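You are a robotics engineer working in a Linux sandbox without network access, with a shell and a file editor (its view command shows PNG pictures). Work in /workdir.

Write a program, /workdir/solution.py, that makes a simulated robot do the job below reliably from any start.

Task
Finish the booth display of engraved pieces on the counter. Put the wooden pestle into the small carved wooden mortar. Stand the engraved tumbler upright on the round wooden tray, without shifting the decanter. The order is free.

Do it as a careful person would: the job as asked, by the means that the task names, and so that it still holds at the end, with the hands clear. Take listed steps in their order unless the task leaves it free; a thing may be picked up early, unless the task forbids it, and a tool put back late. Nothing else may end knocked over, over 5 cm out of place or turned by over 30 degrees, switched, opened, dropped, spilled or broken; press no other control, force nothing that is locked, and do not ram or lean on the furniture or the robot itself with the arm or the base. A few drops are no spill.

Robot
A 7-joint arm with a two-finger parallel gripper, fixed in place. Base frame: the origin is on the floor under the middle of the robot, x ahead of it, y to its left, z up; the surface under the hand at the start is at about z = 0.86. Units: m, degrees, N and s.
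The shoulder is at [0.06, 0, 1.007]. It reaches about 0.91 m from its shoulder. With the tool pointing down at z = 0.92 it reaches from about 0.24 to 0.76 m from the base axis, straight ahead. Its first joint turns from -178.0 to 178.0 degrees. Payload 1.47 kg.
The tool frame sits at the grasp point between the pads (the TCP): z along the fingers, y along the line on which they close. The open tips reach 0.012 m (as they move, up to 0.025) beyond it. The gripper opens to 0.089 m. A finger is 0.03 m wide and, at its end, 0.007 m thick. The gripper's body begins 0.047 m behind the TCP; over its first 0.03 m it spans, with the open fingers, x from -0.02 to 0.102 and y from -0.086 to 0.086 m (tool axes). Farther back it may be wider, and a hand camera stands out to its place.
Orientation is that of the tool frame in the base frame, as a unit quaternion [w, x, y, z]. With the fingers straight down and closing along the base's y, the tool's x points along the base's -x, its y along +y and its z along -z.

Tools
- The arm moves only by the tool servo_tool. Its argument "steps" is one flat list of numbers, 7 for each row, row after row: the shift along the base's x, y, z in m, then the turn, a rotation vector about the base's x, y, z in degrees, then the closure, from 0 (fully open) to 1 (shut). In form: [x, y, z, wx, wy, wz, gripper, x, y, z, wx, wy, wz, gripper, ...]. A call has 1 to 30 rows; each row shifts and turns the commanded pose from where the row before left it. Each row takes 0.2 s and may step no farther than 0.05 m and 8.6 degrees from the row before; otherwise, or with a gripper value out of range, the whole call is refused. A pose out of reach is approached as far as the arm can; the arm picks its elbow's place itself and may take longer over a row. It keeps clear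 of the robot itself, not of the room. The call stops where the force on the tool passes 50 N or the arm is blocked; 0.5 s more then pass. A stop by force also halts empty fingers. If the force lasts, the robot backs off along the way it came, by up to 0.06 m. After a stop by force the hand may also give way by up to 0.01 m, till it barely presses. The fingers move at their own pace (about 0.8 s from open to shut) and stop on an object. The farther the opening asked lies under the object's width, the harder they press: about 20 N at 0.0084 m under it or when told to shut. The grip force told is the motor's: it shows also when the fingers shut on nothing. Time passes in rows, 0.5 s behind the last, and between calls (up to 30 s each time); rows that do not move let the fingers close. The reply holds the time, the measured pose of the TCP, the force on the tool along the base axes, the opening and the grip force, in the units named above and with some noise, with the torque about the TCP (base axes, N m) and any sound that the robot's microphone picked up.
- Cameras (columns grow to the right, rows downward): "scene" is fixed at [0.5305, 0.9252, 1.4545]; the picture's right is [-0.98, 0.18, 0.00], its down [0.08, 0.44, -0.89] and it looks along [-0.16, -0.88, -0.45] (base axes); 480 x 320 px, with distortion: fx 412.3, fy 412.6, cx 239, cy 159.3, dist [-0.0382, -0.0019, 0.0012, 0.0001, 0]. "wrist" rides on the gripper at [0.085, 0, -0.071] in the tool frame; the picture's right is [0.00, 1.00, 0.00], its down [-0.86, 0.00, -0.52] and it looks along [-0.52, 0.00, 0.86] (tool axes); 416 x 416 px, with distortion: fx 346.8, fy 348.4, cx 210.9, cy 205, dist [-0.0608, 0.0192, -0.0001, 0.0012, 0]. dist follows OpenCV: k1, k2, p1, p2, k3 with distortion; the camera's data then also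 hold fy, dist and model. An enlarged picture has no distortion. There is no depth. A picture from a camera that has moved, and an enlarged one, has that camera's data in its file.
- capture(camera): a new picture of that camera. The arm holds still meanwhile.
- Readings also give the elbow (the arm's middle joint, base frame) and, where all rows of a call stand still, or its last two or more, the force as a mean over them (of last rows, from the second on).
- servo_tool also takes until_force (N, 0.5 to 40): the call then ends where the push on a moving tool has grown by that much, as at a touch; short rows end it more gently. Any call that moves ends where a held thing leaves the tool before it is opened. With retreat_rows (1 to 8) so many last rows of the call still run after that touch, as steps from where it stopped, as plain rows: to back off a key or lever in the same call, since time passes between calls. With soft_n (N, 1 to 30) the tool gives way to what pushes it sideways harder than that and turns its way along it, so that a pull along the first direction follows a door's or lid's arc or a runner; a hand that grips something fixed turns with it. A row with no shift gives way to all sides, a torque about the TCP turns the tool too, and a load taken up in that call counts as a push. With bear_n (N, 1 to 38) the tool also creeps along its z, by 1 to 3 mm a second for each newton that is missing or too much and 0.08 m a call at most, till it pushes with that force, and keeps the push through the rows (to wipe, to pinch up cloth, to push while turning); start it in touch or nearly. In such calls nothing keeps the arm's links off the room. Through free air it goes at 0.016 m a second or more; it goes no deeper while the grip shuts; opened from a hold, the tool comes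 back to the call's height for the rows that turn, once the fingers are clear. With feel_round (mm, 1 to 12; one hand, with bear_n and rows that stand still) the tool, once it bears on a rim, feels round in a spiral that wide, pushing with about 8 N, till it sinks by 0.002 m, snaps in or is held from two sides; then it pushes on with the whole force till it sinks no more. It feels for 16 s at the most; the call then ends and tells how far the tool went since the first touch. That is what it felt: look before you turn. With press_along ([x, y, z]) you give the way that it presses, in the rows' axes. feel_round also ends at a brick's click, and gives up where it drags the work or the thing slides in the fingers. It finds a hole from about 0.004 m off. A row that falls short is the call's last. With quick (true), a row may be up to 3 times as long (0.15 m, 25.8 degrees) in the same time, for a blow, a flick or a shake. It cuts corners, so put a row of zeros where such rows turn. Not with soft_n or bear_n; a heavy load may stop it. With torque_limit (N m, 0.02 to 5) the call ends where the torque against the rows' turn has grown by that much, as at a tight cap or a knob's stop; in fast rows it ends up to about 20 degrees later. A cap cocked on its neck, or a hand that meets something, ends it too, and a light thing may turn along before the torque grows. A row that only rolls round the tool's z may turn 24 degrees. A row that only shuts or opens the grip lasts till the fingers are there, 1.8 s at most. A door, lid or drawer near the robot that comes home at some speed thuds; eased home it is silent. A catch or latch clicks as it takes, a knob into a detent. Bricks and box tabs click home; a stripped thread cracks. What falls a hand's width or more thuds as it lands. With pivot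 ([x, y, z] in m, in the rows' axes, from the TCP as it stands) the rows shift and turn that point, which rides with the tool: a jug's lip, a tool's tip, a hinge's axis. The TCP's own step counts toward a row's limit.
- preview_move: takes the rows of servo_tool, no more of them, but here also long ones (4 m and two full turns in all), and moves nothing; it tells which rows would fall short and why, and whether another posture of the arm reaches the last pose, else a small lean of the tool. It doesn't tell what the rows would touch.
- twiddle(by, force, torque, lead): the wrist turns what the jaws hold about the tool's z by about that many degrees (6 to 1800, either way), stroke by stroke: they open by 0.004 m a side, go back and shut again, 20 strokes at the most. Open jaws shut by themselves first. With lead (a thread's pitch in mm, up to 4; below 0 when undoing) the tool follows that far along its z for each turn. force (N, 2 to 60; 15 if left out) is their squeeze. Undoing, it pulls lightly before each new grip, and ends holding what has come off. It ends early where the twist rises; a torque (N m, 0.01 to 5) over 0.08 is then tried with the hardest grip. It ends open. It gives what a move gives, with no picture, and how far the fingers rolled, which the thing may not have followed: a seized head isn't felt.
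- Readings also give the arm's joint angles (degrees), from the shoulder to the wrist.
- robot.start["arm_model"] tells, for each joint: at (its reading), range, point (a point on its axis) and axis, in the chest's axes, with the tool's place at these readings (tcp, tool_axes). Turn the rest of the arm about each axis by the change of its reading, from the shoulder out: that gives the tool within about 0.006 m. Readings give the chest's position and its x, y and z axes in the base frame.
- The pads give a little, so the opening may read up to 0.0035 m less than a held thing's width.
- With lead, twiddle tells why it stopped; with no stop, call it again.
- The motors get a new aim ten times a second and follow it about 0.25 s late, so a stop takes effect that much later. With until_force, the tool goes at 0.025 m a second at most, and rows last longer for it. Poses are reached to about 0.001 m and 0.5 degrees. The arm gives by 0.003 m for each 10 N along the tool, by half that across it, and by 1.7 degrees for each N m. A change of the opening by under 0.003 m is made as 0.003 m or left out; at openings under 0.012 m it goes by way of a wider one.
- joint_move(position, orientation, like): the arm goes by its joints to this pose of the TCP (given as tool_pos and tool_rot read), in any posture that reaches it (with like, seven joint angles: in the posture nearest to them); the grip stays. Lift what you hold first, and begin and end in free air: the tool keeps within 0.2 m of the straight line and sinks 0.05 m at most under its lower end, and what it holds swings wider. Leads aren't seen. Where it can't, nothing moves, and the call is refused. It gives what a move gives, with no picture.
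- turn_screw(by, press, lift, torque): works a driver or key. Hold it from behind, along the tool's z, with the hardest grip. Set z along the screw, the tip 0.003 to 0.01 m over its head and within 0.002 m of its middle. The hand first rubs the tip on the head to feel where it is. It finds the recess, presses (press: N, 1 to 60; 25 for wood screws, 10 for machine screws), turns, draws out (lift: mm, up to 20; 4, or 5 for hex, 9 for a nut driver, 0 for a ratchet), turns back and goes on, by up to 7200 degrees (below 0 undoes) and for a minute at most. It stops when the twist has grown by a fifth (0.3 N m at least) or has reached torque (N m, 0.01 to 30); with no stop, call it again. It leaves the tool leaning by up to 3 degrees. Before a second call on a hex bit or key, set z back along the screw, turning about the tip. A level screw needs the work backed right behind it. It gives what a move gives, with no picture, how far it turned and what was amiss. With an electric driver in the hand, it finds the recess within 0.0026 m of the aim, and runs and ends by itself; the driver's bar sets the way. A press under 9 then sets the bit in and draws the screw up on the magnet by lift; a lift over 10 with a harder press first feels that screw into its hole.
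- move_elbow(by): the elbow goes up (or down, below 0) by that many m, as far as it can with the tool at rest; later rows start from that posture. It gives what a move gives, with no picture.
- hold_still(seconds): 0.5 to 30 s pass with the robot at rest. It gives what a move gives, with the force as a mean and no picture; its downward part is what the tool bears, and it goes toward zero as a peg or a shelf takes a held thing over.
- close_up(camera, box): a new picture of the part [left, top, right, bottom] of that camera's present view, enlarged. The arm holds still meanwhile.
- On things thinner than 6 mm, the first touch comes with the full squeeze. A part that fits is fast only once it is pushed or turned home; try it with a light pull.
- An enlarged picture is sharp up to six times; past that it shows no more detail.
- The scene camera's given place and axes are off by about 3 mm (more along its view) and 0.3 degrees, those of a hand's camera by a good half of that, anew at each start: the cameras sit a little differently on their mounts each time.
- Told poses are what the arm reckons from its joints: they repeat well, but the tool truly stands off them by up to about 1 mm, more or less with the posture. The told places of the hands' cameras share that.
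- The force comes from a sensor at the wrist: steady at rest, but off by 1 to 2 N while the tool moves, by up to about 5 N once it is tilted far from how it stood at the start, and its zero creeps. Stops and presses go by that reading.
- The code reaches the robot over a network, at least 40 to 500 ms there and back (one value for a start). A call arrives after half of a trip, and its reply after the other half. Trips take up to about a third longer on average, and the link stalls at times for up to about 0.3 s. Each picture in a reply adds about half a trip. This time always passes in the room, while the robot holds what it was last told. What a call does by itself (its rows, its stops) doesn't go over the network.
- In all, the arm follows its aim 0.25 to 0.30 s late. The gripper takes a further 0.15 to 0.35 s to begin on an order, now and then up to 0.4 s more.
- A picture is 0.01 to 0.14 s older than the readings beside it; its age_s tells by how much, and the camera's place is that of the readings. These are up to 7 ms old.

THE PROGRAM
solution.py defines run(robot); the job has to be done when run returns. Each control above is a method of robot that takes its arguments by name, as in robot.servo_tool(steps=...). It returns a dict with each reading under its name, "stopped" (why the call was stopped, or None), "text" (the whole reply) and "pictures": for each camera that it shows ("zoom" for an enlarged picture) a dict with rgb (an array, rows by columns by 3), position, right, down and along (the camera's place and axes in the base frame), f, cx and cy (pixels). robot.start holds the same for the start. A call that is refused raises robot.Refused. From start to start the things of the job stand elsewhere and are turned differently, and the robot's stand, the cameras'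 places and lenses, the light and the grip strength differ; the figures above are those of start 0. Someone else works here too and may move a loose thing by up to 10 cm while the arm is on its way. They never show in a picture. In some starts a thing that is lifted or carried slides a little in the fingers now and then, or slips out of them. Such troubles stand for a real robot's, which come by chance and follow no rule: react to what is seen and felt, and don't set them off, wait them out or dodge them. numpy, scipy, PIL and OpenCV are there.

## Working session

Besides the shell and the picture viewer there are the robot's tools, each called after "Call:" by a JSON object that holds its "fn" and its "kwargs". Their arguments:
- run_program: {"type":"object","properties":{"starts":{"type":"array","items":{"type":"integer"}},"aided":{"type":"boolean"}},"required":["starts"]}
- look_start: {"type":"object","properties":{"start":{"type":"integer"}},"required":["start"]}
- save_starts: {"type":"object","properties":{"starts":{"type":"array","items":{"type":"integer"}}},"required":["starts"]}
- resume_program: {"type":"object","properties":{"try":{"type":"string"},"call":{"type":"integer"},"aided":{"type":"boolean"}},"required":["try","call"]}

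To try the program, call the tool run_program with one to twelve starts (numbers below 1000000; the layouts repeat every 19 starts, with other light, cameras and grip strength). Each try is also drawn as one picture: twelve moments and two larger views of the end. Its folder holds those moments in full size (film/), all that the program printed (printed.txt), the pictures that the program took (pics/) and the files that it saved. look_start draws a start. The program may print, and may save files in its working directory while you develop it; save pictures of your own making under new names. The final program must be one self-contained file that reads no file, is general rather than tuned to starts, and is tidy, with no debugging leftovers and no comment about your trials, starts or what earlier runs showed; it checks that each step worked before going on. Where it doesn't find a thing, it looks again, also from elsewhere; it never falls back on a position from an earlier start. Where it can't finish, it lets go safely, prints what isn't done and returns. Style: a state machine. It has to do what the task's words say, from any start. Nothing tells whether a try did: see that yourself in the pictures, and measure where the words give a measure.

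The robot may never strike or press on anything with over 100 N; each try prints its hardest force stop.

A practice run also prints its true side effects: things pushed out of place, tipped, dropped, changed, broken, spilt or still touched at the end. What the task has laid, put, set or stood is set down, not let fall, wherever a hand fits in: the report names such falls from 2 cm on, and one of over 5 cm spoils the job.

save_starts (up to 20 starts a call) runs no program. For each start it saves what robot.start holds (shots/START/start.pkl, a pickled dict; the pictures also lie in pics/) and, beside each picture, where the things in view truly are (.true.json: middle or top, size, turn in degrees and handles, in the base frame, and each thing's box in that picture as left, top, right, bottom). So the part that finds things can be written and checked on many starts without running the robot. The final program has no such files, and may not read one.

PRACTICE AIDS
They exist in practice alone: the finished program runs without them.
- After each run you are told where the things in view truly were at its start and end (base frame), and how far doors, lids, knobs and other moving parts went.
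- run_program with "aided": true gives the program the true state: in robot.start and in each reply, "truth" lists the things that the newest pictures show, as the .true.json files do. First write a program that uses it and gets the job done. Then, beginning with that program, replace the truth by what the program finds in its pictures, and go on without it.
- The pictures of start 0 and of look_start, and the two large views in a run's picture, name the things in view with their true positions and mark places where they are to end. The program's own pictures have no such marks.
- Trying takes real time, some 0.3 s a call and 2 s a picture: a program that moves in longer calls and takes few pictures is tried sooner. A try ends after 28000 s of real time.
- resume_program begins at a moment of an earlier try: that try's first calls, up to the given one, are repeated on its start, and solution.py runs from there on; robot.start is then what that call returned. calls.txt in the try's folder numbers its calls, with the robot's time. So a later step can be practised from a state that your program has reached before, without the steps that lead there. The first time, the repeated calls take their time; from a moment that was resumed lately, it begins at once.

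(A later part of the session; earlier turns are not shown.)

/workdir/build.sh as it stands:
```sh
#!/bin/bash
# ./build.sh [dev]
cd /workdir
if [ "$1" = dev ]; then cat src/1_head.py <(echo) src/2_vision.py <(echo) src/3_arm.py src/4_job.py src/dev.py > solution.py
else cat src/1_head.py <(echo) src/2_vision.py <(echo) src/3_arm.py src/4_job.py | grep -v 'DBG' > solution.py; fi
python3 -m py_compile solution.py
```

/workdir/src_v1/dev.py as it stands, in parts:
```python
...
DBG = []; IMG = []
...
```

```bash
cd /workdir && sed -n 520,1040p solution.py
```

```text
        guard = {} if touch is None else {"until_force": touch}
        for first in range(0, len(poses), 25):
            if not self.note(self.robot.servo_tool(steps=self.rows(poses[first:first + 25]), **guard)):
                return False
        return np.linalg.norm(self.position - goal.position) < 0.006

    def shift(self, by, **how):
        return self.move(Pose(self.position + by, self.yaw, self.tilt), **how)

    def rise(self, z):
        return self.position[2] > z - 0.005 or self.shift((z - self.position[2]) * UP, step=0.02)

    def travel(self, goal):
        """Take the empty hand to a pose in free air, drawing it in from the tall things to swing."""
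        self.rise(self.CLEAR_Z)
        if abs(azimuth(goal.position) - azimuth(self.position)) > 8:
            for position, yaw, tilt in (self.pose, goal):
                reach = min(gap(position, SHOULDER), self.SWING_REACH)
                inside = around_shoulder(reach, azimuth(position), max(position[2], self.SWING_Z))
                if np.linalg.norm(inside - position) > 0.01:
                    self.move(Pose(inside, yaw, tilt))
        return self.move(goal)

    def unwind(self, goal):
        """Go to a high pose near the robot in a plain posture, with the elbow up."""
        self.rise(self.CLEAR_Z)
        if gap(self.position, SHOULDER) > 0.48 or self.position[2] < self.SWING_Z:
            self.travel(goal)
        orientation = np.roll(Rotation.from_matrix(attitude(goal.yaw, goal.tilt)).as_quat(), 1)
        try:
            reply = self.robot.joint_move(position=goal.position.tolist(), orientation=orientation.tolist(),
                                          like=[azimuth(goal.position), -31, 0, 107, 0, 85, 0])
        except self.robot.Refused:
            return self.move(goal)
        self.yaw = goal.yaw
        return self.note(reply)

    def grip(self, closure):
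        self.closure = closure
        self.note(self.robot.servo_tool(steps=[0, 0, 0, 0, 0, 0, closure] * 3))

    def fingers(self):
        """The corners of boxes that hold the two fingers."""
        tip, boxes = 0.027 - 0.013 * (self.opening / FULL_OPENING) ** 2, []
        for side in (-1, 1):
            for back, front, thickness in ((-0.04, tip, 0.009), (-0.04, tip - 0.01, 0.018), (-0.045, tip - 0.04, 0.05)):
                corners = [(x, side * (self.opening / 2 + y), z)
                           for x in (-0.016, 0.016) for y in (-0.001, thickness) for z in (back, front)]
                boxes.append(self.position + np.array(corners) @ self.axes.T)
        return boxes

    def look(self, past_fingers=True):
        picture = self.robot.capture(camera="wrist")["pictures"]["wrist"]
        return View(picture, self.fingers() if past_fingers else ())


def outward_pose(distance, angle, z, tilt):
    """A pose with the hand facing away from the shoulder."""
    return Pose(around_shoulder(distance, angle, z), angle, tilt)


def pose_before(point, distance, z, tilt):
    """An outward pose that stops some distance short of a point."""
    return outward_pose(max(gap(point, SHOULDER) - distance, 0.33), azimuth(point), z, tilt)


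# ---------------------------------------------------------------- the state machines

class Places(dict):
    """Where each thing was last seen (None while unknown), and the search for them."""

    FINDERS = {"tumbler": find_tumbler, "tray": find_tray, "pestle": find_pestle, "mortar": find_mortar}
    # Rows of poses to look from: distance from the shoulder, height, tilt and azimuths.
    LOOKOUTS = ((0.36, 1.26, 28, (-20, 15, 50, 85)), (0.52, 1.26, 50, (76, 55, 34, 13, -8)),
                (0.33, 1.22, 22, (-55, -25, 5, 35, 65, 95)), (0.48, 1.22, 45, (100, 75, 50, 25, 0, -25, -50)))

    def __init__(self, arm):
        super().__init__(dict.fromkeys(self.FINDERS))
        self.arm, self.seen_from = arm, {}
        self.lookouts = [outward_pose(distance, angle, z, tilt)
                         for distance, z, tilt, angles in self.LOOKOUTS for angle in angles]

    def search(self, *wanted):
        """Look over the counter until the wanted things are found, noting the others on the way."""
        for number, lookout in enumerate(self.lookouts):
            if all(self[name] is not None for name in wanted):
                return
            if number == 0:
                self.arm.unwind(lookout)
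            else:
                self.arm.travel(lookout)
            view = self.arm.look()
            for name, find in self.FINDERS.items():
                if self[name] is None:
                    self[name], self.seen_from[name] = find(view), lookout
        for name in wanted:
            if self[name] is None:
                raise Stuck(f"the {name} wasn't found")

    def forget(self, name):
        """A close look didn't show the thing, so the lookout that told its place comes last from now on."""
        self[name], misleading = None, self.seen_from.pop(name, None)
        self.lookouts.sort(key=lambda lookout: lookout is misleading)


class Errand:
    """A state machine. A state is a method that does one step, checks it and returns the next state."""

    MOST_VISITS = 10

    def __init__(self, arm, places):
        self.arm, self.places = arm, places
        self.trouble = None

    def run(self, state):
        """Go through the states from this one on; `trouble` then tells what kept it from its end."""
        visits, self.trouble = Counter(), None
        try:
            while state is not None:
                visits[state.__name__] += 1
                if visits[state.__name__] > self.MOST_VISITS:
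                    raise Stuck(f"the step '{state.__name__}' keeps failing")
                state = state()
        except (Stuck, self.arm.robot.Refused) as trouble:
            self.trouble = str(trouble)
            self.let_go()

    def let_go(self):
        raise NotImplementedError


class TumblerErrand(Errand):
    """Take the tumbler from above, carry it low and stand it on the free part of the tray."""

    TASK = "standing the tumbler on the tray"
    TILT, GRIP_DEPTH, HOVER, STRIDE = 35.0, 0.024, 0.036, 0.05
    MOST_SLIDE, MOST_STRIDES = 0.010, 30

    def __init__(self, arm, places):
        super().__init__(arm, places)
        self.spot = self.first_hold = None
        self.was_blocked = False

    def pose_at(self, position):
        """The hand's pose for the tumbler, turned aside from the way outward.

        Near the robot that leaves the wrist room. At the tray's rim it puts the fingers before and behind
        the tumbler, which then can't topple off the rim. Over the tray the hand faces outward, for its reach.
        """
        tray, reach, outward = self.places["tray"], gap(position, SHOULDER), azimuth(position)
        least = np.interp(reach, (0.18, 0.25, 0.41, 0.55), (115, 80, 50, 0))
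        most = min(np.interp(reach, (0.63, 0.70, 0.76), (85, 55, 15)),
                   np.interp(gap(position, tray), (0.085, 0.155), (0, 85)))
        across_rim = wrap(bearing(tray - position) - outward) + 90
        return Pose(position, outward + max(least, min(across_rim, most)), self.TILT)

    def lip_over(self, point):
        """Where the lip is when the tumbler stands at a place."""
        on_tray = gap(point, self.places["tray"]) < TRAY_RADIUS
        return at_height(point, (TRAY_FLOOR_Z if on_tray else COUNTER_Z) + TUMBLER_HEIGHT)

    def locate(self):
        """Look for the standing tumbler round its last place; tells whether it was seen."""
        view, guess = self.arm.look(), self.lip_over(self.places["tumbler"])
        for find in (lambda: fit_lip(view, guess), lambda: find_tumbler(view, guess, 0.15)):
            lip = find()
            if lip is not None and abs(lip[2] - self.lip_over(lip)[2]) < 0.02:
                self.places["tumbler"] = lip
                return True
        return False

    def is_placed(self, margin):
        """Whether the tumbler's foot is on the tray's flat floor, with this much to spare."""
        return gap(self.places["tumbler"], self.places["tray"]) < TRAY_FLOOR_RADIUS - TUMBLER_RADIUS - margin

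    def is_over_rim(self, point):
        return TRAY_FLOOR_RADIUS - TUMBLER_RADIUS < gap(point, self.places["tray"]) < TRAY_RADIUS + TUMBLER_RADIUS

    def holds(self):
        return self.arm.closure == 1 and abs(self.arm.opening - 2 * TUMBLER_RADIUS) < 0.008

    def lip_in_hand(self):
        """The middle of the lip between the fingers, in tool axes; None if it doesn't show."""
        lip = fit_held_lip(self.arm.look(past_fingers=False), self.arm.position + self.GRIP_DEPTH * UP)
        return None if lip is None else (lip - self.arm.position) @ self.arm.axes

    def carrying_height(self, start, end):
        """How high the tumbler's foot has to be between two places."""
        things = [(self.places["tray"], TRAY_RADIUS, TRAY_RIM_Z)]
        if self.places["pestle"] is not None:
            things.append((self.places["pestle"].centre, PESTLE_HALF, COUNTER_Z + 2 * PESTLE_RADIUS))
        if self.places["mortar"] is not None:
            things.append((self.places["mortar"], MORTAR_RADIUS, MORTAR_RIM_Z))
        return max([COUNTER_Z + 0.018] + [top + 0.011 for centre, radius, top in things
                                          if gap_to_segment(centre, start, end) < radius + TUMBLER_RADIUS + 0.015])

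    def begin(self):
        self.places.search("tray", "tumbler")
        return self.choose_spot

    def choose_spot(self):
        """Look at the tray from near by, for its place and for room beside the decanter."""
        self.was_blocked = False
        for distance, z, tilt in ((0.2, 1.2, 55), (0.24, 1.24, 52)):
            self.arm.travel(pose_before(self.places["tray"], distance, z, tilt))
            view = self.arm.look()
            tray = find_tray(view)
            if tray is not None:
                if self.spot is None or gap(tray, self.places["tray"]) > 0.01:
                    self.spot = find_free_spot(view, tray)
                self.places["tray"] = tray
                if self.spot is not None:
                    return self.approach
        self.places.forget("tray")
        return self.begin

    def approach(self):
        for z in (COUNTER_Z + 0.26, COUNTER_Z + 0.34):
            pose = self.pose_at(at_height(self.places["tumbler"], z))
            if gap(pose.position, SHOULDER) > 0.55:
                pose = pose_before(pose.position, 0.1, z, 50)
            self.arm.travel(pose)
            if self.locate():
                return None if self.is_placed(0.005) else self.hover
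        self.places.forget("tumbler")
        return self.begin

    def hover(self):
        """Follow the tumbler, just over its lip, until it is seen twice at the same place."""
        for _ in range(8):
            lip = self.lip_over(self.places["tumbler"])
            if not self.arm.move(self.pose_at(lip + self.HOVER * UP), step=0.03) or not self.locate():
                break
            if gap(self.places["tumbler"], lip) < 0.0025:
                return self.grip
        return self.approach

    def grip(self):
        lip = self.lip_over(self.places["tumbler"])
        self.arm.move(self.pose_at(lip - self.GRIP_DEPTH * UP), step=0.005, touch=3)
        if self.arm.position[2] < lip[2] - self.GRIP_DEPTH + 0.006:
            seen = self.lip_in_hand()
            if seen is not None and np.hypot(*(self.arm.axes @ seen)[:2]) < 0.008:
                self.arm.grip(1)
                self.first_hold = self.lip_in_hand()
                if self.holds() and self.first_hold is not None:
                    return self.carry
        return self.release

    def carry(self):
        """Carry it in short strides, and see after each how it sits between the fingers.

        If it has slid, it is set down to be taken anew, though not on the tray's rim.
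        """
        hang = self.arm.position[2] - self.lip_over(self.arm.position)[2] + TUMBLER_HEIGHT
        slide, stalls = np.zeros(3), 0
        for _ in range(self.MOST_STRIDES):
            start = self.arm.position
            foot = start + (slide[2] - hang) * UP
            left, way = gap(foot, self.spot), level(bearing(self.spot - foot))
            if left < 0.004 or stalls == 3:
                break
            lift = self.carrying_height(foot, foot + min(left, 2 * self.STRIDE) * way) - foot[2]
            if foot[2] < self.carrying_height(foot, foot) - 0.005:
                self.arm.move(self.pose_at(start + lift * UP), step=0.005, turn=3.0)
            else:
                goal = start + min(left, self.STRIDE) * way + lift * UP
                self.arm.move(self.pose_at(goal), step=0.005, turn=3.0, touch=2.3)
            stalls = stalls + 1 if np.linalg.norm(self.arm.position - start) < 0.004 else 0
            hold = self.lip_in_hand()
            if hold is not None:
                slide = self.arm.axes @ (hold - self.first_hold)
            is_firm = hold is not None and np.linalg.norm(slide) < self.MOST_SLIDE
            if not self.holds() or not (is_firm or self.is_over_rim(self.arm.position)):
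                break
        self.was_blocked = stalls == 3
        return self.set_down

    def set_down(self):
        """Lower it until the surface takes its weight."""
        self.places["tumbler"] = self.arm.position
        if self.holds():
            lowest = COUNTER_Z + TUMBLER_HEIGHT - self.GRIP_DEPTH - 0.008
            self.arm.shift((lowest - self.arm.position[2]) * UP, step=0.002, touch=3)
        return self.release

    def release(self):
        if self.holds():
            self.arm.grip(0)
        self.arm.rise(self.lip_over(self.arm.position)[2] + self.HOVER + 0.012)
        if self.arm.closure:
            self.arm.grip(0)
        return self.inspect

    def inspect(self):
        if not self.locate():
            return self.approach
        if self.is_placed(0.018):
            return None
        return self.choose_spot if self.was_blocked else self.hover

    def let_go(self):
        if self.holds():
            self.set_down()
        if self.arm.closure:
            self.release()
        self.arm.rise(self.arm.CLEAR_Z)


class PestleErrand(Errand):
    """Take the pestle by its handle, turn it head down and lower it into the mortar."""

    TASK = "putting the pestle into the mortar"
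    HANDLE, GRIP_Z, NARROW = 0.044, COUNTER_Z + 0.030, 0.35
    OVER_RIM, LEAN = 0.016, 10.0

    def __init__(self, arm, places):
        super().__init__(arm, places)
        self.grasp = self.held = None

    def grasp_of(self, pestle, yaw, tilt):
        """The pose that takes a lying pestle, near a yaw: by the handle at a tilt below 0, else by the middle."""
        turn = wrap(bearing(-pestle.head) - yaw)
        if tilt < 0:
            return Pose(at_height(pestle.centre - self.HANDLE * pestle.head, self.GRIP_Z), yaw + turn, tilt)
        yaw += wrap(2 * turn) / 2
        return Pose(at_height(pestle.centre - 0.008 * level(yaw), self.GRIP_Z), yaw, tilt)

    def over_grasp(self, height):
        return self.grasp._replace(position=self.grasp.position + height * UP)

    def holds(self):
        return self.arm.closure == 1 and abs(self.arm.opening - 0.021) < 0.008

    def tip(self, axes):
        """The way from the TCP to the held pestle's head."""
        return axes @ (self.held.centre + PESTLE_HALF * self.held.head)

    def slant(self):
        """The angle by which the held pestle's head points along the fingers."""
        return float(np.degrees(np.arctan2(self.held.head[2], -self.held.head[0])))

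    def see_hold(self):
        """Measure how the pestle sits in the hand, until two measures agree; tells whether they did."""
        for _ in range(3):
            seen = fit_held_pestle(self.arm.look(), self.arm.position, self.arm.axes, self.held)
            if seen is not None:
                tip, self.held = self.tip(self.arm.axes), seen
                if np.linalg.norm(self.tip(self.arm.axes) - tip) < 0.006:
                    return True
        return False

    def locate_mortar(self, view):
        mouth = fit_mortar(view, self.places["mortar"])
        if mouth is None:
            mouth = find_mortar(view)
        if mouth is not None:
            self.places["mortar"] = mouth
        return mouth is not None

    def begin(self):
        self.places.search("mortar")
        return self.inspect

    def inspect(self):
        """Look into the mortar, which ends the errand if the pestle has been taken and shows there."""
        for distance, z, tilt in ((0.17, 1.15, 55), (0.2, 1.22, 50)):
            self.arm.travel(pose_before(self.places["mortar"], distance, z, tilt))
            view = self.arm.look()
            if self.locate_mortar(view):
                is_filled = mortar_is_filled(view, self.places["mortar"])
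                return None if is_filled and self.held is not None else self.approach
        self.places.forget("mortar")
        return self.begin

    def approach(self):
        self.places.search("pestle")
        last = self.places["pestle"].centre
        self.arm.unwind(outward_pose(0.38, azimuth(last), 1.2, 20))
        for z in (1.15, 1.24):
            far_out = max(gap(last, SHOULDER) - 0.5, 0.0)
            self.arm.travel(pose_before(last, 0.8 * far_out, z, 20 + 100 * far_out))
            self.places["pestle"] = find_pestle(self.arm.look())
            if self.places["pestle"] is not None:
                return self.choose_grasp
        self.places.forget("pestle")
        return self.approach

    def choose_grasp(self):
        """The fingers slant toward the head, so that the hand needn't lie level to turn the pestle upright.

        Where there is no room for that, the pestle is first taken by its middle and laid down elsewhere.
        """
        pestle = self.places["pestle"]
        camera = pestle.centre - 0.17 * pestle.head
        has_room = (gap_to_segment(self.places["mortar"], pestle.centre, camera) > 0.15
                    and gap(camera, SHOULDER) < PICKING_REACH)
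        for tilt in (-25, -18, -10, 25, 15) if has_room else (25, 15):
            for side in (0, 30, -30):
                self.grasp = self.grasp_of(pestle, azimuth(pestle.centre) + side, tilt)
                overview = self.grasp._replace(position=self.grasp.position + 0.14 * UP - 0.03 * pestle.head)
                if self.arm.can_reach(overview, self.grasp):
                    self.arm.closure = self.NARROW
                    self.arm.move(overview)
                    return self.hover
        raise Stuck("the pestle lies out of reach")

    def hover(self):
        """Come down over the handle, and follow it until it is seen twice at the same place."""
        for count in range(8):
            view, last = self.arm.look(), self.grasp
            pestle = refit_pestle(view, self.places["pestle"]) or find_pestle(view)
            if pestle is None or pestle.head @ self.places["pestle"].head < 0.5:
                break
            self.places["pestle"], self.grasp = pestle, self.grasp_of(pestle, last.yaw, last.tilt)
            if count > 0 and gap(self.grasp.position, last.position) < 0.003 and abs(self.grasp.yaw - last.yaw) < 3:
                return self.grip
            if not self.arm.move(self.over_grasp(0.05), step=0.01, touch=5):
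                break
        return self.approach

    def grip(self):
        if self.arm.move(self.grasp, step=0.005, touch=4):
            self.arm.grip(1)
            if self.holds():
                pestle = self.places["pestle"]
                self.held = Pestle((pestle.centre - self.arm.position) @ self.arm.axes, pestle.head @ self.arm.axes)
                return self.carry if self.grasp.tilt < 0 else self.lay_down
            self.arm.grip(self.NARROW)
        return self.approach

    def carry(self):
        """Lift it a little, and turn the hand outward on the way toward the mortar."""
        before_mortar = outward_pose(min(0.45, gap(self.places["mortar"], SHOULDER) - 0.15),
                                     azimuth(self.places["mortar"]), self.GRIP_Z + 0.06, -5)
        for goal in (self.over_grasp(0.03), before_mortar):
            self.arm.move(goal, step=0.02, turn=6.0)
            if not self.holds():
                return self.recover
        return self.face_mortar

    def face_mortar(self):
        """From just before the mortar, see where its mouth is and where the pestle's head is."""
        for _ in range(6):
            last = self.places["mortar"]
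            self.arm.move(pose_before(last, 0.13, MORTAR_RIM_Z + 0.121, 42), step=0.025, turn=5.0)
            if not self.holds():
                return self.recover
            if not self.see_hold() or not self.locate_mortar(self.arm.look()):
                break
            if gap(self.places["mortar"], last) < 0.004:
                return self.insert if self.slant() > 5 else self.lay_down
        return self.lay_down

    def insert(self):
        """Bring the head over the mouth, the handle leaning away from what stands behind, and lower it."""
        mouth = self.places["mortar"]
        yaw, tilt = azimuth(mouth), 90 + self.LEAN - self.slant()
        outward = level(yaw)
        over = mouth + self.OVER_RIM * UP - 0.005 * outward - self.tip(attitude(yaw, tilt))
        depth = MORTAR_RIM_Z + self.OVER_RIM - MORTAR_FLOOR_Z + 0.018
        if (self.arm.move(Pose(over - 0.06 * outward, yaw, tilt), step=0.025, turn=5.0) and self.holds()
                and self.arm.move(Pose(over, yaw, tilt), step=0.005, touch=4) and self.holds()):
            touched = not self.arm.shift(0.007 * outward - depth * UP, step=0.0045, touch=2.5)
            head_z = (self.arm.position + self.tip(self.arm.axes))[2]
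            if touched and self.holds() and head_z < MORTAR_FLOOR_Z + 0.023:
                return self.release
        self.arm.rise(over[2])
        self.arm.shift(-0.06 * outward, step=0.02)
        return self.face_mortar if self.holds() else self.recover

    def release(self):
        self.arm.grip(0.5)
        self.arm.shift(0.03 * UP - 0.08 * level(self.arm.yaw), step=0.015)
        self.arm.closure = 0
        return self.inspect

    def lay_down(self):
        """Lay the pestle down well short of the mortar, across the way to it."""
        reach = np.clip(gap(self.places["mortar"], SHOULDER) - 0.25, 0.38, 0.48)
        angle, aside = azimuth(self.places["mortar"]), self.arm.yaw - azimuth(self.arm.position)
        flat = np.clip(wrap(-2 * self.slant()) / 2, -25, 35)
        self.arm.rise(self.GRIP_Z + 0.04)
        for goal in (Pose(around_shoulder(reach, angle, self.arm.position[2]), angle + aside, self.arm.tilt),
                     Pose(around_shoulder(reach, angle, self.GRIP_Z + 0.04), angle + np.copysign(90, aside), flat)):
            self.arm.move(goal, step=0.02, turn=5.0)
            if not self.holds():
                return self.recover
        self.arm.shift(-0.045 * UP, step=0.003, touch=2.5)
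        self.arm.grip(self.NARROW)
        return self.recover

    def recover(self):
        """The pestle has left the hand; it is looked for below."""
        self.places["pestle"] = Pestle(at_height(self.arm.position, COUNTER_Z), level(self.arm.yaw))
        self.arm.rise(self.arm.CLEAR_Z)
        self.arm.grip(0)
        return self.inspect

    def let_go(self):
        if self.holds():
            self.lay_down()
        self.arm.rise(self.arm.CLEAR_Z)
        self.arm.grip(0)


def run(robot):
    arm = Arm(robot)
    places = Places(arm)
    errands = [TumblerErrand(arm, places), PestleErrand(arm, places)]
    # The second round looks whether both things are still in place, and mends what isn't.
    for _ in range(2):
        for errand in errands:
            errand.run(errand.begin)
    arm.travel(outward_pose(0.42, azimuth(arm.position), 1.2, 40))
    for errand in errands:
        print(f"Not done: {errand.TASK} ({errand.trouble})." if errand.trouble else f"Done: {errand.TASK}.")
```

Call:
{"fn": "run_program", "kwargs": {"starts": [264,273]}}

```text
start 264: the program ran to its end; ended at 159 s after 86 calls; force stops 0; side effects: none; picture: runs/030_start264/film.png
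truly, at the start (base frame, m): wooden pestle middle [0.049, 0.431, 0.872], turned -45.0 degrees; wooden mortar middle [0.3, 0.685, 0.912], turned -46.0 degrees; engraved tumbler middle [0.124, 0.361, 0.909], turned 176.0 degrees; wooden tray top [0.631, 0.494, 0.872], turned -45.0 degrees; wooden coaster middle [0.495, 0.311, 0.862], turned -42.0 degrees; slate coaster middle [0.394, 0.409, 0.862], turned -47.0 degrees; glass tile middle [0.601, 0.212, 0.862], turned -47.0 degrees
truly, at the end (base frame, m): wooden pestle middle [0.294, 0.67, 0.954], turned 165.0 degrees; wooden mortar middle [0.3, 0.685, 0.912], turned -46.0 degrees; engraved tumbler middle [0.583, 0.469, 0.921], turned 75.0 degrees; wooden tray top [0.631, 0.494, 0.872], turned -45.0 degrees; star stencil middle [0.286, 0.541, 0.86], turned -42.0 degrees; slate coaster middle [0.394, 0.409, 0.862], turned -47.0 degrees; heart stencil middle [0.187, 0.633, 0.86], turned -49.0 degrees
truly, parts that move: first string upper planter turns from 0 (shut) to 12 (open) degrees: -0 at the start, -0 to -0 on the way, -0 at the end; red turn button turns from 0 (shut) to 90 (open) degrees: -0 at the start, -0 to -0 on the way, -0 at the end; first string lower planter turns from 0 (shut) to 12 (open) degrees: 0 at the start, 0 to 0 on the way, 0 at the end; second string lowest planter turns from 0 (shut) to 12 (open) degrees: 0 at the start, 0 to 0 on the way, 0 at the end; second string lower planter turns from 0 (shut) to 12 (open) degrees: 0 at the start, 0 to 0 on the way, 0 at the end; top left drawer unit drawer slides from 0 (shut) to 475 (open) mm: 0 at the start, 0 to 0 on the way, 0 at the end; left counter cupboard door turns from 0 (shut) to 108 (open) degrees: 0 at the start, 0 to 0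 on the way, 0 at the end
Done: standing the tumbler on the tray.
Done: putting the pestle into the mortar.

start 273: the program ran to its end; ended at 150 s after 93 calls; force stops 0; side effects: none; picture: runs/030_start273/film.png
truly, at the start (base frame, m): wooden pestle middle [0.389, 0.27, 0.872], turned -90.0 degrees; wooden mortar middle [0.81, 0.328, 0.912], turned -90.0 degrees; engraved tumbler middle [0.426, -0.107, 0.909], turned 75.0 degrees; wooden tray top [0.845, -0.097, 0.872], turned -90.0 degrees
truly, at the end (base frame, m): wooden pestle middle [0.796, 0.322, 0.953], turned 125.0 degrees; wooden mortar middle [0.81, 0.328, 0.912], turned -90.0 degrees; engraved tumbler middle [0.795, -0.073, 0.921], turned -3.0 degrees; wooden tray top [0.845, -0.097, 0.872], turned -90.0 degrees; star stencil middle [0.635, 0.18, 0.86], turned -87.0 degrees; slate coaster middle [0.618, 0.01, 0.862], turned -92.0 degrees; heart stencil middle [0.63, 0.315, 0.86], turned -94.0 degrees
truly, parts that move: red turn button turns from 0 (shut) to 90 (open) degrees: -0 at the start, -0 to -0 on the way, -0 at the end; first string upper planter turns from 0 (shut) to 12 (open) degrees: -0 at the start, -0 to -0 on the way, -0 at the end; first string lowest planter turns from 0 (shut) to 12 (open) degrees: 0 at the start, 0 to 0 on the way, 0 at the end; first string lower planter turns from 0 (shut) to 12 (open) degrees: 0 at the start, 0 to 0 on the way, 0 at the end; second string lower planter turns from 0 (shut) to 12 (open) degrees: 0 at the start, 0 to 0 on the way, 0 at the end; top left drawer unit drawer slides from 0 (shut) to 475 (open) mm: 0 at the start, 0 to 0 on the way, 0 at the end; left counter cupboard door turns from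 0 (shut) to 108 (open) degrees: 0 at the start, 0 to 0 on the way, 0 at the end
Done: standing the tumbler on the tray.
Done: putting the pestle into the mortar.
```

```bash
cd /workdir && cp solution.py final_v3.py && cat src/hook_rim.py && cat src/dev.py | head -60 && cat st.sh regrips.py
```

```text
_run2 = run
def run(robot):
    h = int(abs(robot.start['tool_pos'][0] * 1e4 + robot.start['joint angles'][0] * 10))
    u = (h * 0.6180339) % 1; LO, HI = RANGES[h % len(RANGES)]; target = LO + (HI - LO) * u; done = []
    move = Arm.move; init = TumblerErrand.__init__; me = []
    def init2(self, *a): init(self, *a); me.append(self)
    TumblerErrand.__init__ = init2
    def move2(self, goal, **k):
        tray = me[0].places.get('tray')
        if not done and self.closure == 1 and tray is not None and gap(goal.position, tray) < target < gap(self.position, tray):
            done.append(1); a, b = gap(self.position, tray), gap(goal.position, tray); f = (a - target) / (a - b)
            move(self, Pose(self.position + f * (goal.position - self.position), self.yaw + f * (goal.yaw - self.yaw), goal.tilt), **k)
            self.closure = 0.155
            move(self, Pose(self.position + 0.02 * normed(goal.position - self.position), self.yaw, goal.tilt), step=0.003)
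            r = robot.capture(camera='wrist'); t = [t for t in r['truth'] if t['name'] == 'engraved tumbler']
            self.grip(1)
            r = robot.capture(camera='wrist'); u = [t for t in r['truth'] if t['name'] == 'engraved tumbler']
            print('slip at %.3f' % target, [(round(gap(x['centre'], tray), 3), x['centre'][2], x['tilt']) for x in t + u], self.opening)
            return False
        return move(self, goal, **k)
    Arm.move = move2
    PestleErrand.begin = lambda self: None
    _run2(robot)


# ---- development logging
import sys, pickle, functools
DBG = []; IMG = []
_run = run
def run(robot):
    out = open('out.txt', 'w', buffering=1); logs = []; cur = ['']; states = []
    np.set_printoptions(precision=4, suppress=True, linewidth=200, legacy='1.25')
    T = {}
    def P(*a):
        print(*a, file=out)
    note = Arm.note
    def note2(self, r):
        ok = note(self, r); self.last = r
        for t in r.get('truth', []): T[t['name']] = t
        if DBG: P('      dbg', DBG); DBG.clear()
        P('   ', r['time_s'], r['tool_pos'], '%.0f %.0f' % (self.yaw, self.tilt), 'F', r['ft_force'], 'w', r['gripper_width'], r['gripper_force'],
          np.round(r['joint angles']).astype(int), (r['stopped'] or '')[:90])
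        return ok
    Arm.note = note2
    look = Arm.look
    class R:
        def __getattr__(s, n): return getattr(robot, n)
        def capture(s, **k):
            r = robot.capture(**k); s.pic = r; return r
        def preview_move(s, **k):
            r = robot.preview_move(**k); P('    preview', r['text'][:200]); return r
    rr = R()
    def look2(self, *a, **k):
        v = look(self, *a, **k)
        if DBG: P('      dbg', DBG); DBG.clear()
        tr = {t['name']: t for t in rr.pic.get('truth', [])}; T.update(tr)
        logs.append(dict(tag=cur[0], pic=rr.pic['pictures']['wrist'], truth=tr, known=dict(T), p=self.position, R=self.axes, w=self.opening))
        P('    look', len(logs) - 1, *[(n.split()[1], t['centre'], t.get('yaw'), t.get('tilt')) for n, t in tr.items() if n in ('engraved tumbler', 'wooden pestle', 'wooden mortar')])
        return v
    Arm.look = look2
    def wrapstate(cls, n):
        f = getattr(cls, n)
        @functools.wraps(f)
        def g(self, *a):
            cur[0] = cls.__name__[0] + '.' + n; P(cur[0]); states.append(cur[0]); r = f(self, *a)
            if DBG: P('      dbg', DBG); DBG.clear()
            P('   ->', {k: (v if not isinstance(v, Pestle) else (v.centre, round(bearing(v.head)))) for k, v in self.places.items()}, getattr(self, 'held', None) or '')
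            return r
        setattr(cls, n, g)
    for cls in (TumblerErrand, PestleErrand):
        for n in 'begin choose_spot approach hover grip carry set_down release inspect choose_grasp face_mortar insert lay_down recover let_go right review turn_round'.split():
            if n in cls.__dict__: wrapstate(cls, n)
    try:
        _run(rr)
    finally:
        pickle.dump(logs, open('log.pkl', 'wb'))
        P('STATES', ' '.join(states))
#!/bin/bash
for d in runs/$1_start*; do echo -n "${d##*start}: "; grep STATES $d/out.txt | sed 's/STATES //; s/T.begin T.choose_spot T.approach P.begin P.inspect$/$/; s/T.begin T.choose_spot T.approach/Tstart/g; s/T.hover T.grip T.carry T.set_down T.release T.inspect/TRIP/g; s/P.approach P.choose_grasp P.hover/PAIM/g; s/P.grip P.carry P.face_mortar P.insert P.release P.inspect/PUT/g; s/P.begin P.inspect/Pstart/g'; done
import sys,glob,json,os,numpy as np
# wrist camera in tool axes
R=np.array([[0,1,0],[-0.86,0,-0.52],[-0.52,0,0.86]],float); R/=np.linalg.norm(R,axis=1,keepdims=True)
P=np.array([0.085,0,-0.071])
for b in sys.argv[1:]:
  for d in sorted(glob.glob(f'runs/{b}_start*')):
    seq=[]
    for f in sorted(glob.glob(d+'/pics/*wrist.json')):
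        j=json.load(open(f)); C=np.array([j['right'],j['down'],j['along']])
        A=C.T@R; t=np.array(j['position'])-A@P
        tilt=np.degrees(np.arccos(np.clip(-A[2,2],-1,1)))
        seq.append((int(os.path.basename(f)[:3]),t,tilt))
    low=[(abs(tl-35)<3 and t[2]<0.985) for _,t,tl in seq]
    starts=[i for i in range(1,len(seq)) if low[i] and not low[i-1]]
    pg=[i for i in range(len(seq)) if seq[i][2]<27 and seq[i][1][2]<0.96]
    fm=[i for i in range(len(seq)) if abs(seq[i][2]-42)<1.5 and abs(seq[i][1][2]-1.085)<0.01]
    print(d[5:], 'tumbler grips',len(starts),[ (seq[i][0],np.round(seq[i][1][:2],3).tolist()) for i in starts],'pestle hover pics',len(pg),'face pics',len(fm))
```

```bash
cd /workdir && ./build.sh dev && echo "RANGES=[(0.10,0.20)]" >> solution.py && cat src/hook_rim.py >> solution.py && python3 -m py_compile solution.py && echo ok
```

```text
ok
```

Call:
{"fn": "run_program", "kwargs": {"starts": [200,201,202,203,204,205,206,207], "aided": true}}

```text
start 200: the program ran to its end; ended at 99 s after 67 calls; force stops 0; side effects: none; picture: runs/031_start200/film.png
truly, at the start (base frame, m): wooden pestle middle [0.289, 0.27, 0.872], turned -90.0 degrees; wooden mortar middle [0.71, 0.328, 0.912], turned -90.0 degrees; engraved tumbler middle [0.355, 0.134, 0.909], turned -58.0 degrees; wooden tray top [0.745, -0.097, 0.872], turned -90.0 degrees; heart stencil middle [0.53, 0.315, 0.86], turned -94.0 degrees; star stencil middle [0.535, 0.18, 0.86], turned -87.0 degrees
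truly, at the end (base frame, m): wooden pestle middle [0.289, 0.27, 0.872], turned -90.0 degrees; wooden mortar middle [0.71, 0.328, 0.912], turned -90.0 degrees; engraved tumbler middle [0.698, -0.084, 0.921], turned -162.0 degrees; wooden tray top [0.745, -0.097, 0.872], turned -90.0 degrees; slate coaster middle [0.518, 0.01, 0.862], turned -92.0 degrees; wooden coaster middle [0.52, -0.13, 0.862], turned -87.0 degrees; glass stopper middle [0.828, -0.104, 1.087], turned -110.0 degrees; glass tile middle [0.525, -0.275, 0.862], turned -92.0 degrees; star stencil middle [0.535, 0.18, 0.86], turned -87.0 degrees; wooden tray middle [0.745, -0.097, 0.871], turned -138.0 degrees; glass decanter middle [0.828, -0.104, 0.974], turned -110.0 degrees
truly, parts that move: first string upper planter turns from 0 (shut) to 12 (open) degrees: -0 at the start, -0 to -0 on the way, -0 at the end; second string upper planter turns from 0 (shut) to 12 (open) degrees: 0 at the start, 0 to 0 on the way, 0 at the end; red turn button turns from 0 (shut) to 90 (open) degrees: -0 at the start, -0 to -0 on the way, -0 at the end; top left drawer unit drawer slides from 0 (shut) to 475 (open) mm: 0 at the start, 0 to 0 on the way, 0 at the end; first string lowest planter turns from 0 (shut) to 12 (open) degrees: 0 at the start, 0 to 0 on the way, 0 at the end; first string lower planter turns from 0 (shut) to 12 (open) degrees: 0 at the start, 0 to 0 on the way, 0 at the end; second string lower planter turns from 0 (shut) to 12 (open) degrees: 0 at the start, 0 to 0 on the way, 0 at the end
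slip at 0.164 [(0.149, 0.932, 8), (0.147, 0.932, 5)] 0.0744
Done: standing the tumbler on the tray.
Done: putting the pestle into the mortar.

start 201: the program ran to its end; ended at 97 s after 66 calls; force stops 0; side effects: none; picture: runs/031_start201/film.png
truly, at the start (base frame, m): wooden pestle middle [0.013, 0.466, 0.872], turned -45.0 degrees; wooden mortar middle [0.266, 0.709, 0.912], turned 155.0 degrees; engraved tumbler middle [0.189, 0.392, 0.909], turned -121.0 degrees; wooden tray top [0.595, 0.529, 0.872], turned -45.0 degrees
truly, at the end (base frame, m): wooden pestle middle [0.013, 0.466, 0.872], turned -45.0 degrees; wooden mortar middle [0.266, 0.709, 0.912], turned 155.0 degrees; engraved tumbler middle [0.552, 0.508, 0.921], turned 149.0 degrees; wooden tray top [0.595, 0.529, 0.872], turned -45.0 degrees; wooden coaster middle [0.46, 0.346, 0.862], turned -42.0 degrees; slate coaster middle [0.359, 0.444, 0.862], turned -47.0 degrees; glass tile middle [0.566, 0.247, 0.862], turned -47.0 degrees; glass stopper middle [0.659, 0.583, 1.087], turned -65.0 degrees; star stencil middle [0.251, 0.576, 0.86], turned -42.0 degrees
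truly, parts that move: red turn button turns from 0 (shut) to 90 (open) degrees: -0 at the start, -0 to -0 on the way, -0 at the end; first string upper planter turns from 0 (shut) to 12 (open) degrees: -0 at the start, -0 to -0 on the way, -0 at the end; second string upper planter turns from 0 (shut) to 12 (open) degrees: 0 at the start, 0 to 0 on the way, 0 at the end; first string lowest planter turns from 0 (shut) to 12 (open) degrees: 0 at the start, 0 to 0 on the way, 0 at the end; first string lower planter turns from 0 (shut) to 12 (open) degrees: 0 at the start, 0 to 0 on the way, 0 at the end; second string lower planter turns from 0 (shut) to 12 (open) degrees: 0 at the start, 0 to 0 on the way, 0 at the end
slip at 0.165 [(0.148, 0.932, 8), (0.148, 0.932, 8)] 0.0756
Done: standing the tumbler on the tray.
Done: putting the pestle into the mortar.

start 202: the program ran to its end; ended at 104 s after 77 calls; force stops 0; side effects: none; picture: runs/031_start202/film.png
truly, at the start (base frame, m): wooden pestle middle [0.289, 0.32, 0.872], turned -90.0 degrees; wooden mortar middle [0.71, 0.378, 0.912], turned -90.0 degrees; engraved tumbler middle [0.32, 0.147, 0.909], turned -145.0 degrees; wooden tray top [0.745, -0.047, 0.872], turned -90.0 degrees; wooden coaster middle [0.52, -0.08, 0.862], turned -87.0 degrees; glass tile middle [0.525, -0.225, 0.862], turned -92.0 degrees; red turn button middle [0.563, -0.335, 0.894], turned to -0.0 degrees (shut 0.0, open 90.0); slate coaster middle [0.518, 0.06, 0.862], turned -92.0 degrees
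truly, at the end (base frame, m): wooden pestle middle [0.289, 0.32, 0.872], turned -90.0 degrees; wooden mortar middle [0.71, 0.378, 0.912], turned -90.0 degrees; engraved tumbler middle [0.696, -0.027, 0.921], turned 106.0 degrees; wooden tray top [0.745, -0.047, 0.872], turned -90.0 degrees; wooden coaster middle [0.52, -0.08, 0.862], turned -87.0 degrees; slate coaster middle [0.518, 0.06, 0.862], turned -92.0 degrees; glass stopper middle [0.828, -0.054, 1.087], turned -110.0 degrees; glass tile middle [0.525, -0.225, 0.862], turned -92.0 degrees; star stencil middle [0.535, 0.23, 0.86], turned -87.0 degrees; wooden tray middle [0.745, -0.047, 0.871], turned -138.0 degrees; glass decanter middle [0.828, -0.054, 0.974], turned -110.0 degrees; red turn button middle [0.563, -0.335, 0.894], turned to -0.0 degrees (shut 0.0, open 90.0)
truly, parts that move: red turn button turns from 0 (shut) to 90 (open) degrees: -0 at the start, -0 to -0 on the way, -0 at the end; first string upper planter turns from 0 (shut) to 12 (open) degrees: -0 at the start, -0 to -0 on the way, -0 at the end; left counter cupboard door turns from 0 (shut) to 108 (open) degrees: 0 at the start, 0 to 0 on the way, 0 at the end; first string lowest planter turns from 0 (shut) to 12 (open) degrees: 0 at the start, 0 to 0 on the way, 0 at the end; first string lower planter turns from 0 (shut) to 12 (open) degrees: 0 at the start, 0 to 0 on the way, 0 at the end; second string lower planter turns from 0 (shut) to 12 (open) degrees: 0 at the start, 0 to 0 on the way, 0 at the end
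slip at 0.156 [(0.137, 0.93, 9), (0.14, 0.931, 6)] 0.0753
Done: standing the tumbler on the tray.
Done: putting the pestle into the mortar.

start 203: the program ran to its end; ended at 78 s after 61 calls; force stops 0; side effects: none; picture: runs/031_start203/film.png
truly, at the start (base frame, m): wooden pestle middle [0.084, 0.466, 0.872], turned -45.0 degrees; wooden mortar middle [0.394, 0.714, 0.912], turned -153.0 degrees; engraved tumbler middle [0.257, 0.268, 0.909], turned 79.0 degrees; wooden tray top [0.666, 0.529, 0.872], turned -45.0 degrees
truly, at the end (base frame, m): wooden pestle middle [0.084, 0.466, 0.872], turned -45.0 degrees; wooden mortar middle [0.394, 0.714, 0.912], turned -153.0 degrees; engraved tumbler middle [0.613, 0.508, 0.921], turned -10.0 degrees; wooden tray top [0.666, 0.529, 0.872], turned -45.0 degrees; slate coaster middle [0.43, 0.444, 0.862], turned -47.0 degrees; wooden coaster middle [0.53, 0.347, 0.862], turned -42.0 degrees; glass tile middle [0.636, 0.248, 0.862], turned -47.0 degrees
truly, parts that move: red turn button turns from 0 (shut) to 90 (open) degrees: -0 at the start, -0 to -0 on the way, -0 at the end; first string upper planter turns from 0 (shut) to 12 (open) degrees: -0 at the start, -0 to -0 on the way, -0 at the end; left counter cupboard door turns from 0 (shut) to 108 (open) degrees: 0 at the start, 0 to 0 on the way, 0 at the end; first string lowest planter turns from 0 (shut) to 12 (open) degrees: 0 at the start, 0 to 0 on the way, 0 at the end; first string lower planter turns from 0 (shut) to 12 (open) degrees: 0 at the start, 0 to 0 on the way, 0 at the end; second string lower planter turns from 0 (shut) to 12 (open) degrees: 0 at the start, 0 to 0 on the way, 0 at the end
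slip at 0.118 [(0.104, 0.921, 0), (0.103, 0.921, 0)] 0.0716
Done: standing the tumbler on the tray.
Done: putting the pestle into the mortar.

start 204: the program ran to its end; ended at 104 s after 75 calls; force stops 0; side effects: none; picture: runs/031_start204/film.png
truly, at the start (base frame, m): wooden pestle middle [0.049, 0.431, 0.872], turned -45.0 degrees; wooden mortar middle [0.312, 0.668, 0.912], turned 32.0 degrees; engraved tumbler middle [0.177, 0.377, 0.909], turned 59.0 degrees; wooden tray top [0.631, 0.494, 0.872], turned -45.0 degrees; wooden coaster middle [0.495, 0.311, 0.862], turned -42.0 degrees
truly, at the end (base frame, m): wooden pestle middle [0.049, 0.431, 0.872], turned -45.0 degrees; wooden mortar middle [0.312, 0.668, 0.912], turned 32.0 degrees; engraved tumbler middle [0.591, 0.463, 0.921], turned 0.0 degrees; wooden tray top [0.631, 0.494, 0.872], turned -45.0 degrees; wooden coaster middle [0.495, 0.311, 0.862], turned -42.0 degrees; slate coaster middle [0.394, 0.409, 0.862], turned -47.0 degrees; glass tile middle [0.601, 0.212, 0.862], turned -47.0 degrees; glass stopper middle [0.694, 0.548, 1.087], turned -65.0 degrees; star stencil middle [0.286, 0.541, 0.86], turned -42.0 degrees
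truly, parts that move: first string upper planter turns from 0 (shut) to 12 (open) degrees: -0 at the start, -0 to -0 on the way, -0 at the end; red turn button turns from 0 (shut) to 90 (open) degrees: -0 at the start, -0 to -0 on the way, -0 at the end; first string lowest planter turns from 0 (shut) to 12 (open) degrees: 0 at the start, 0 to 0 on the way, 0 at the end; first string lower planter turns from 0 (shut) to 12 (open) degrees: 0 at the start, 0 to 0 on the way, 0 at the end; second string lower planter turns from 0 (shut) to 12 (open) degrees: 0 at the start, 0 to 0 on the way, 0 at the end
slip at 0.198 [(0.179, 0.931, 0), (0.179, 0.931, 0)] 0.0731
Done: standing the tumbler on the tray.
Done: putting the pestle into the mortar.

start 205: the program ran to its end; ended at 100 s after 71 calls; force stops 0; side effects: none; picture: runs/031_start205/film.png
truly, at the start (base frame, m): wooden pestle middle [0.049, 0.431, 0.872], turned -45.0 degrees; wooden mortar middle [0.306, 0.694, 0.912], turned 49.0 degrees; engraved tumbler middle [0.431, 0.156, 0.909], turned -53.0 degrees; wooden tray top [0.631, 0.494, 0.872], turned -45.0 degrees
truly, at the end (base frame, m): wooden pestle middle [0.049, 0.431, 0.872], turned -45.0 degrees; wooden mortar middle [0.306, 0.694, 0.912], turned 49.0 degrees; engraved tumbler middle [0.592, 0.464, 0.921], turned -113.0 degrees; wooden tray top [0.631, 0.494, 0.872], turned -45.0 degrees; wooden coaster middle [0.495, 0.311, 0.862], turned -42.0 degrees; slate coaster middle [0.394, 0.409, 0.862], turned -47.0 degrees; glass tile middle [0.601, 0.212, 0.862], turned -47.0 degrees; glass stopper middle [0.694, 0.548, 1.087], turned -65.0 degrees; star stencil middle [0.286, 0.541, 0.86], turned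 -42.0 degrees
truly, parts that move: red turn button turns from 0 (shut) to 90 (open) degrees: -0 at the start, -0 to -0 on the way, -0 at the end; first string upper planter turns from 0 (shut) to 12 (open) degrees: -0 at the start, -0 to -0 on the way, -0 at the end; first string lowest planter turns from 0 (shut) to 12 (open) degrees: 0 at the start, 0 to 0 on the way, 0 at the end; first string lower planter turns from 0 (shut) to 12 (open) degrees: 0 at the start, 0 to 0 on the way, 0 at the end; second string lower planter turns from 0 (shut) to 12 (open) degrees: 0 at the start, 0 to 0 on the way, 0 at the end
slip at 0.110 [(0.108, 0.921, 0), (0.108, 0.921, 0)] 0.0713
Done: standing the tumbler on the tray.
Done: putting the pestle into the mortar.

start 206: the program ran to its end; ended at 91 s after 58 calls; force stops 0; side effects: none; picture: runs/031_start206/film.png
truly, at the start (base frame, m): wooden pestle middle [0.013, 0.466, 0.872], turned -45.0 degrees; wooden mortar middle [0.237, 0.742, 0.912], turned -47.0 degrees; engraved tumbler middle [0.25, 0.162, 0.909], turned 3.0 degrees; wooden tray top [0.595, 0.529, 0.872], turned -45.0 degrees; star stencil middle [0.251, 0.576, 0.86], turned -42.0 degrees
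truly, at the end (base frame, m): wooden pestle middle [0.013, 0.466, 0.872], turned -45.0 degrees; wooden mortar middle [0.237, 0.742, 0.912], turned -47.0 degrees; engraved tumbler middle [0.539, 0.494, 0.921], turned -87.0 degrees; wooden tray top [0.595, 0.529, 0.872], turned -45.0 degrees; wooden coaster middle [0.459, 0.347, 0.862], turned -42.0 degrees; slate coaster middle [0.359, 0.444, 0.862], turned -47.0 degrees; glass tile middle [0.566, 0.248, 0.862], turned -47.0 degrees; glass stopper middle [0.658, 0.583, 1.087], turned -65.0 degrees; star stencil middle [0.251, 0.576, 0.86], turned -42.0 degrees
truly, parts that move: red turn button turns from 0 (shut) to 90 (open) degrees: -0 at the start, -0 to -0 on the way, -0 at the end; first string upper planter turns from 0 (shut) to 12 (open) degrees: -0 at the start, -0 to -0 on the way, -0 at the end; second string upper planter turns from 0 (shut) to 12 (open) degrees: 0 at the start, 0 to 0 on the way, 0 at the end; first string lowest planter turns from 0 (shut) to 12 (open) degrees: 0 at the start, 0 to 0 on the way, 0 at the end; first string lower planter turns from 0 (shut) to 12 (open) degrees: 0 at the start, 0 to 0 on the way, 0 at the end; second string lower planter turns from 0 (shut) to 12 (open) degrees: 0 at the start, 0 to 0 on the way, 0 at the end
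slip at 0.127 [(0.117, 0.926, 10), (0.117, 0.926, 10)] 0.0757
Done: standing the tumbler on the tray.
Done: putting the pestle into the mortar.

start 207: the program ran to its end; ended at 101 s after 75 calls; force stops 0; side effects: none; picture: runs/031_start207/film.png
truly, at the start (base frame, m): wooden pestle middle [0.049, 0.431, 0.872], turned -45.0 degrees; wooden mortar middle [0.3, 0.685, 0.912], turned -46.0 degrees; engraved tumbler middle [0.124, 0.361, 0.909], turned 176.0 degrees; wooden tray top [0.631, 0.494, 0.872], turned -45.0 degrees
truly, at the end (base frame, m): wooden pestle middle [0.049, 0.431, 0.872], turned -45.0 degrees; wooden mortar middle [0.3, 0.685, 0.912], turned -46.0 degrees; engraved tumbler middle [0.576, 0.463, 0.921], turned 84.0 degrees; wooden tray top [0.631, 0.494, 0.872], turned -45.0 degrees; wooden coaster middle [0.495, 0.311, 0.862], turned -42.0 degrees; slate coaster middle [0.394, 0.409, 0.862], turned -47.0 degrees; glass tile middle [0.601, 0.212, 0.862], turned -47.0 degrees; glass stopper middle [0.694, 0.548, 1.087], turned -65.0 degrees; star stencil middle [0.286, 0.541, 0.86], turned -42.0 degrees
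truly, parts that move: first string upper planter turns from 0 (shut) to 12 (open) degrees: -0 at the start, -0 to -0 on the way, -0 at the end; red turn button turns from 0 (shut) to 90 (open) degrees: -0 at the start, -0 to -0 on the way, -0 at the end; first string lower planter turns from 0 (shut) to 12 (open) degrees: 0 at the start, 0 to 0 on the way, 0 at the end; second string lower planter turns from 0 (shut) to 12 (open) degrees: 0 at the start, 0 to 0 on the way, 0 at the end
slip at 0.175 [(0.157, 0.932, 5), (0.157, 0.932, 4)] 0.0756
Done: standing the tumbler on the tray.
Done: putting the pestle into the mortar.
```

```bash
cd /workdir && python3 - <<'E'
import re
p='src/1_head.py'; s=open(p).read()
open(p,'w').write(s.rstrip('\n')+'\n')
E
./build.sh && diff solution.py final_v3.py; sed -n 78,92p solution.py; grep -n -B3 '^# ------' solution.py | head -40
```

```text
87a88,89
> 
> 
    share = np.clip(offset @ along / max(along @ along, 1e-9), 0, 1)
    return np.linalg.norm(offset - share[..., None] * along, axis=-1)


def attitude(yaw, tilt):
    """The tool's axes, as columns."""
    cos, sin = np.cos(np.radians(tilt)), np.sin(np.radians(tilt))
    x, z = cos * level(yaw) + sin * UP, sin * level(yaw) - cos * UP
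    return np.column_stack([x, np.cross(z, x), z])

# ---------------------------------------------------------------- pictures

class View:
    """One picture with its camera model; `blind` holds the corners of bodies that block it."""

36-Circle = namedtuple("Circle", "centre radius support")
37-
38-
39:# ---------------------------------------------------------------- geometry
--
85-    x, z = cos * level(yaw) + sin * UP, sin * level(yaw) - cos * UP
86-    return np.column_stack([x, np.cross(z, x), z])
87-
88:# ---------------------------------------------------------------- pictures
--
456-    return pestle if score > 0.2 else None
457-
458-
459:# ---------------------------------------------------------------- the arm
--
581-    return outward_pose(max(gap(point, SHOULDER) - distance, 0.33), azimuth(point), z, tilt)
582-
583-
584:# ---------------------------------------------------------------- the state machines
```

```bash
cd /workdir && echo >> src/1_head.py && ./build.sh && cp solution.py final_v3.py && sed -n 84,92p solution.py && grep -c "DBG\|IMG\|truth\|open(" solution.py; python3 -m pyflakes solution.py 2>&1 | head; md5sum solution.py
```

```text
    cos, sin = np.cos(np.radians(tilt)), np.sin(np.radians(tilt))
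    x, z = cos * level(yaw) + sin * UP, sin * level(yaw) - cos * UP
    return np.column_stack([x, np.cross(z, x), z])


# ---------------------------------------------------------------- pictures

class View:
    """One picture with its camera model; `blind` holds the corners of bodies that block it."""
0
python3.13: No module named pyflakes
e7ec1e065b386367d938e444c091b2eb  solution.py
```

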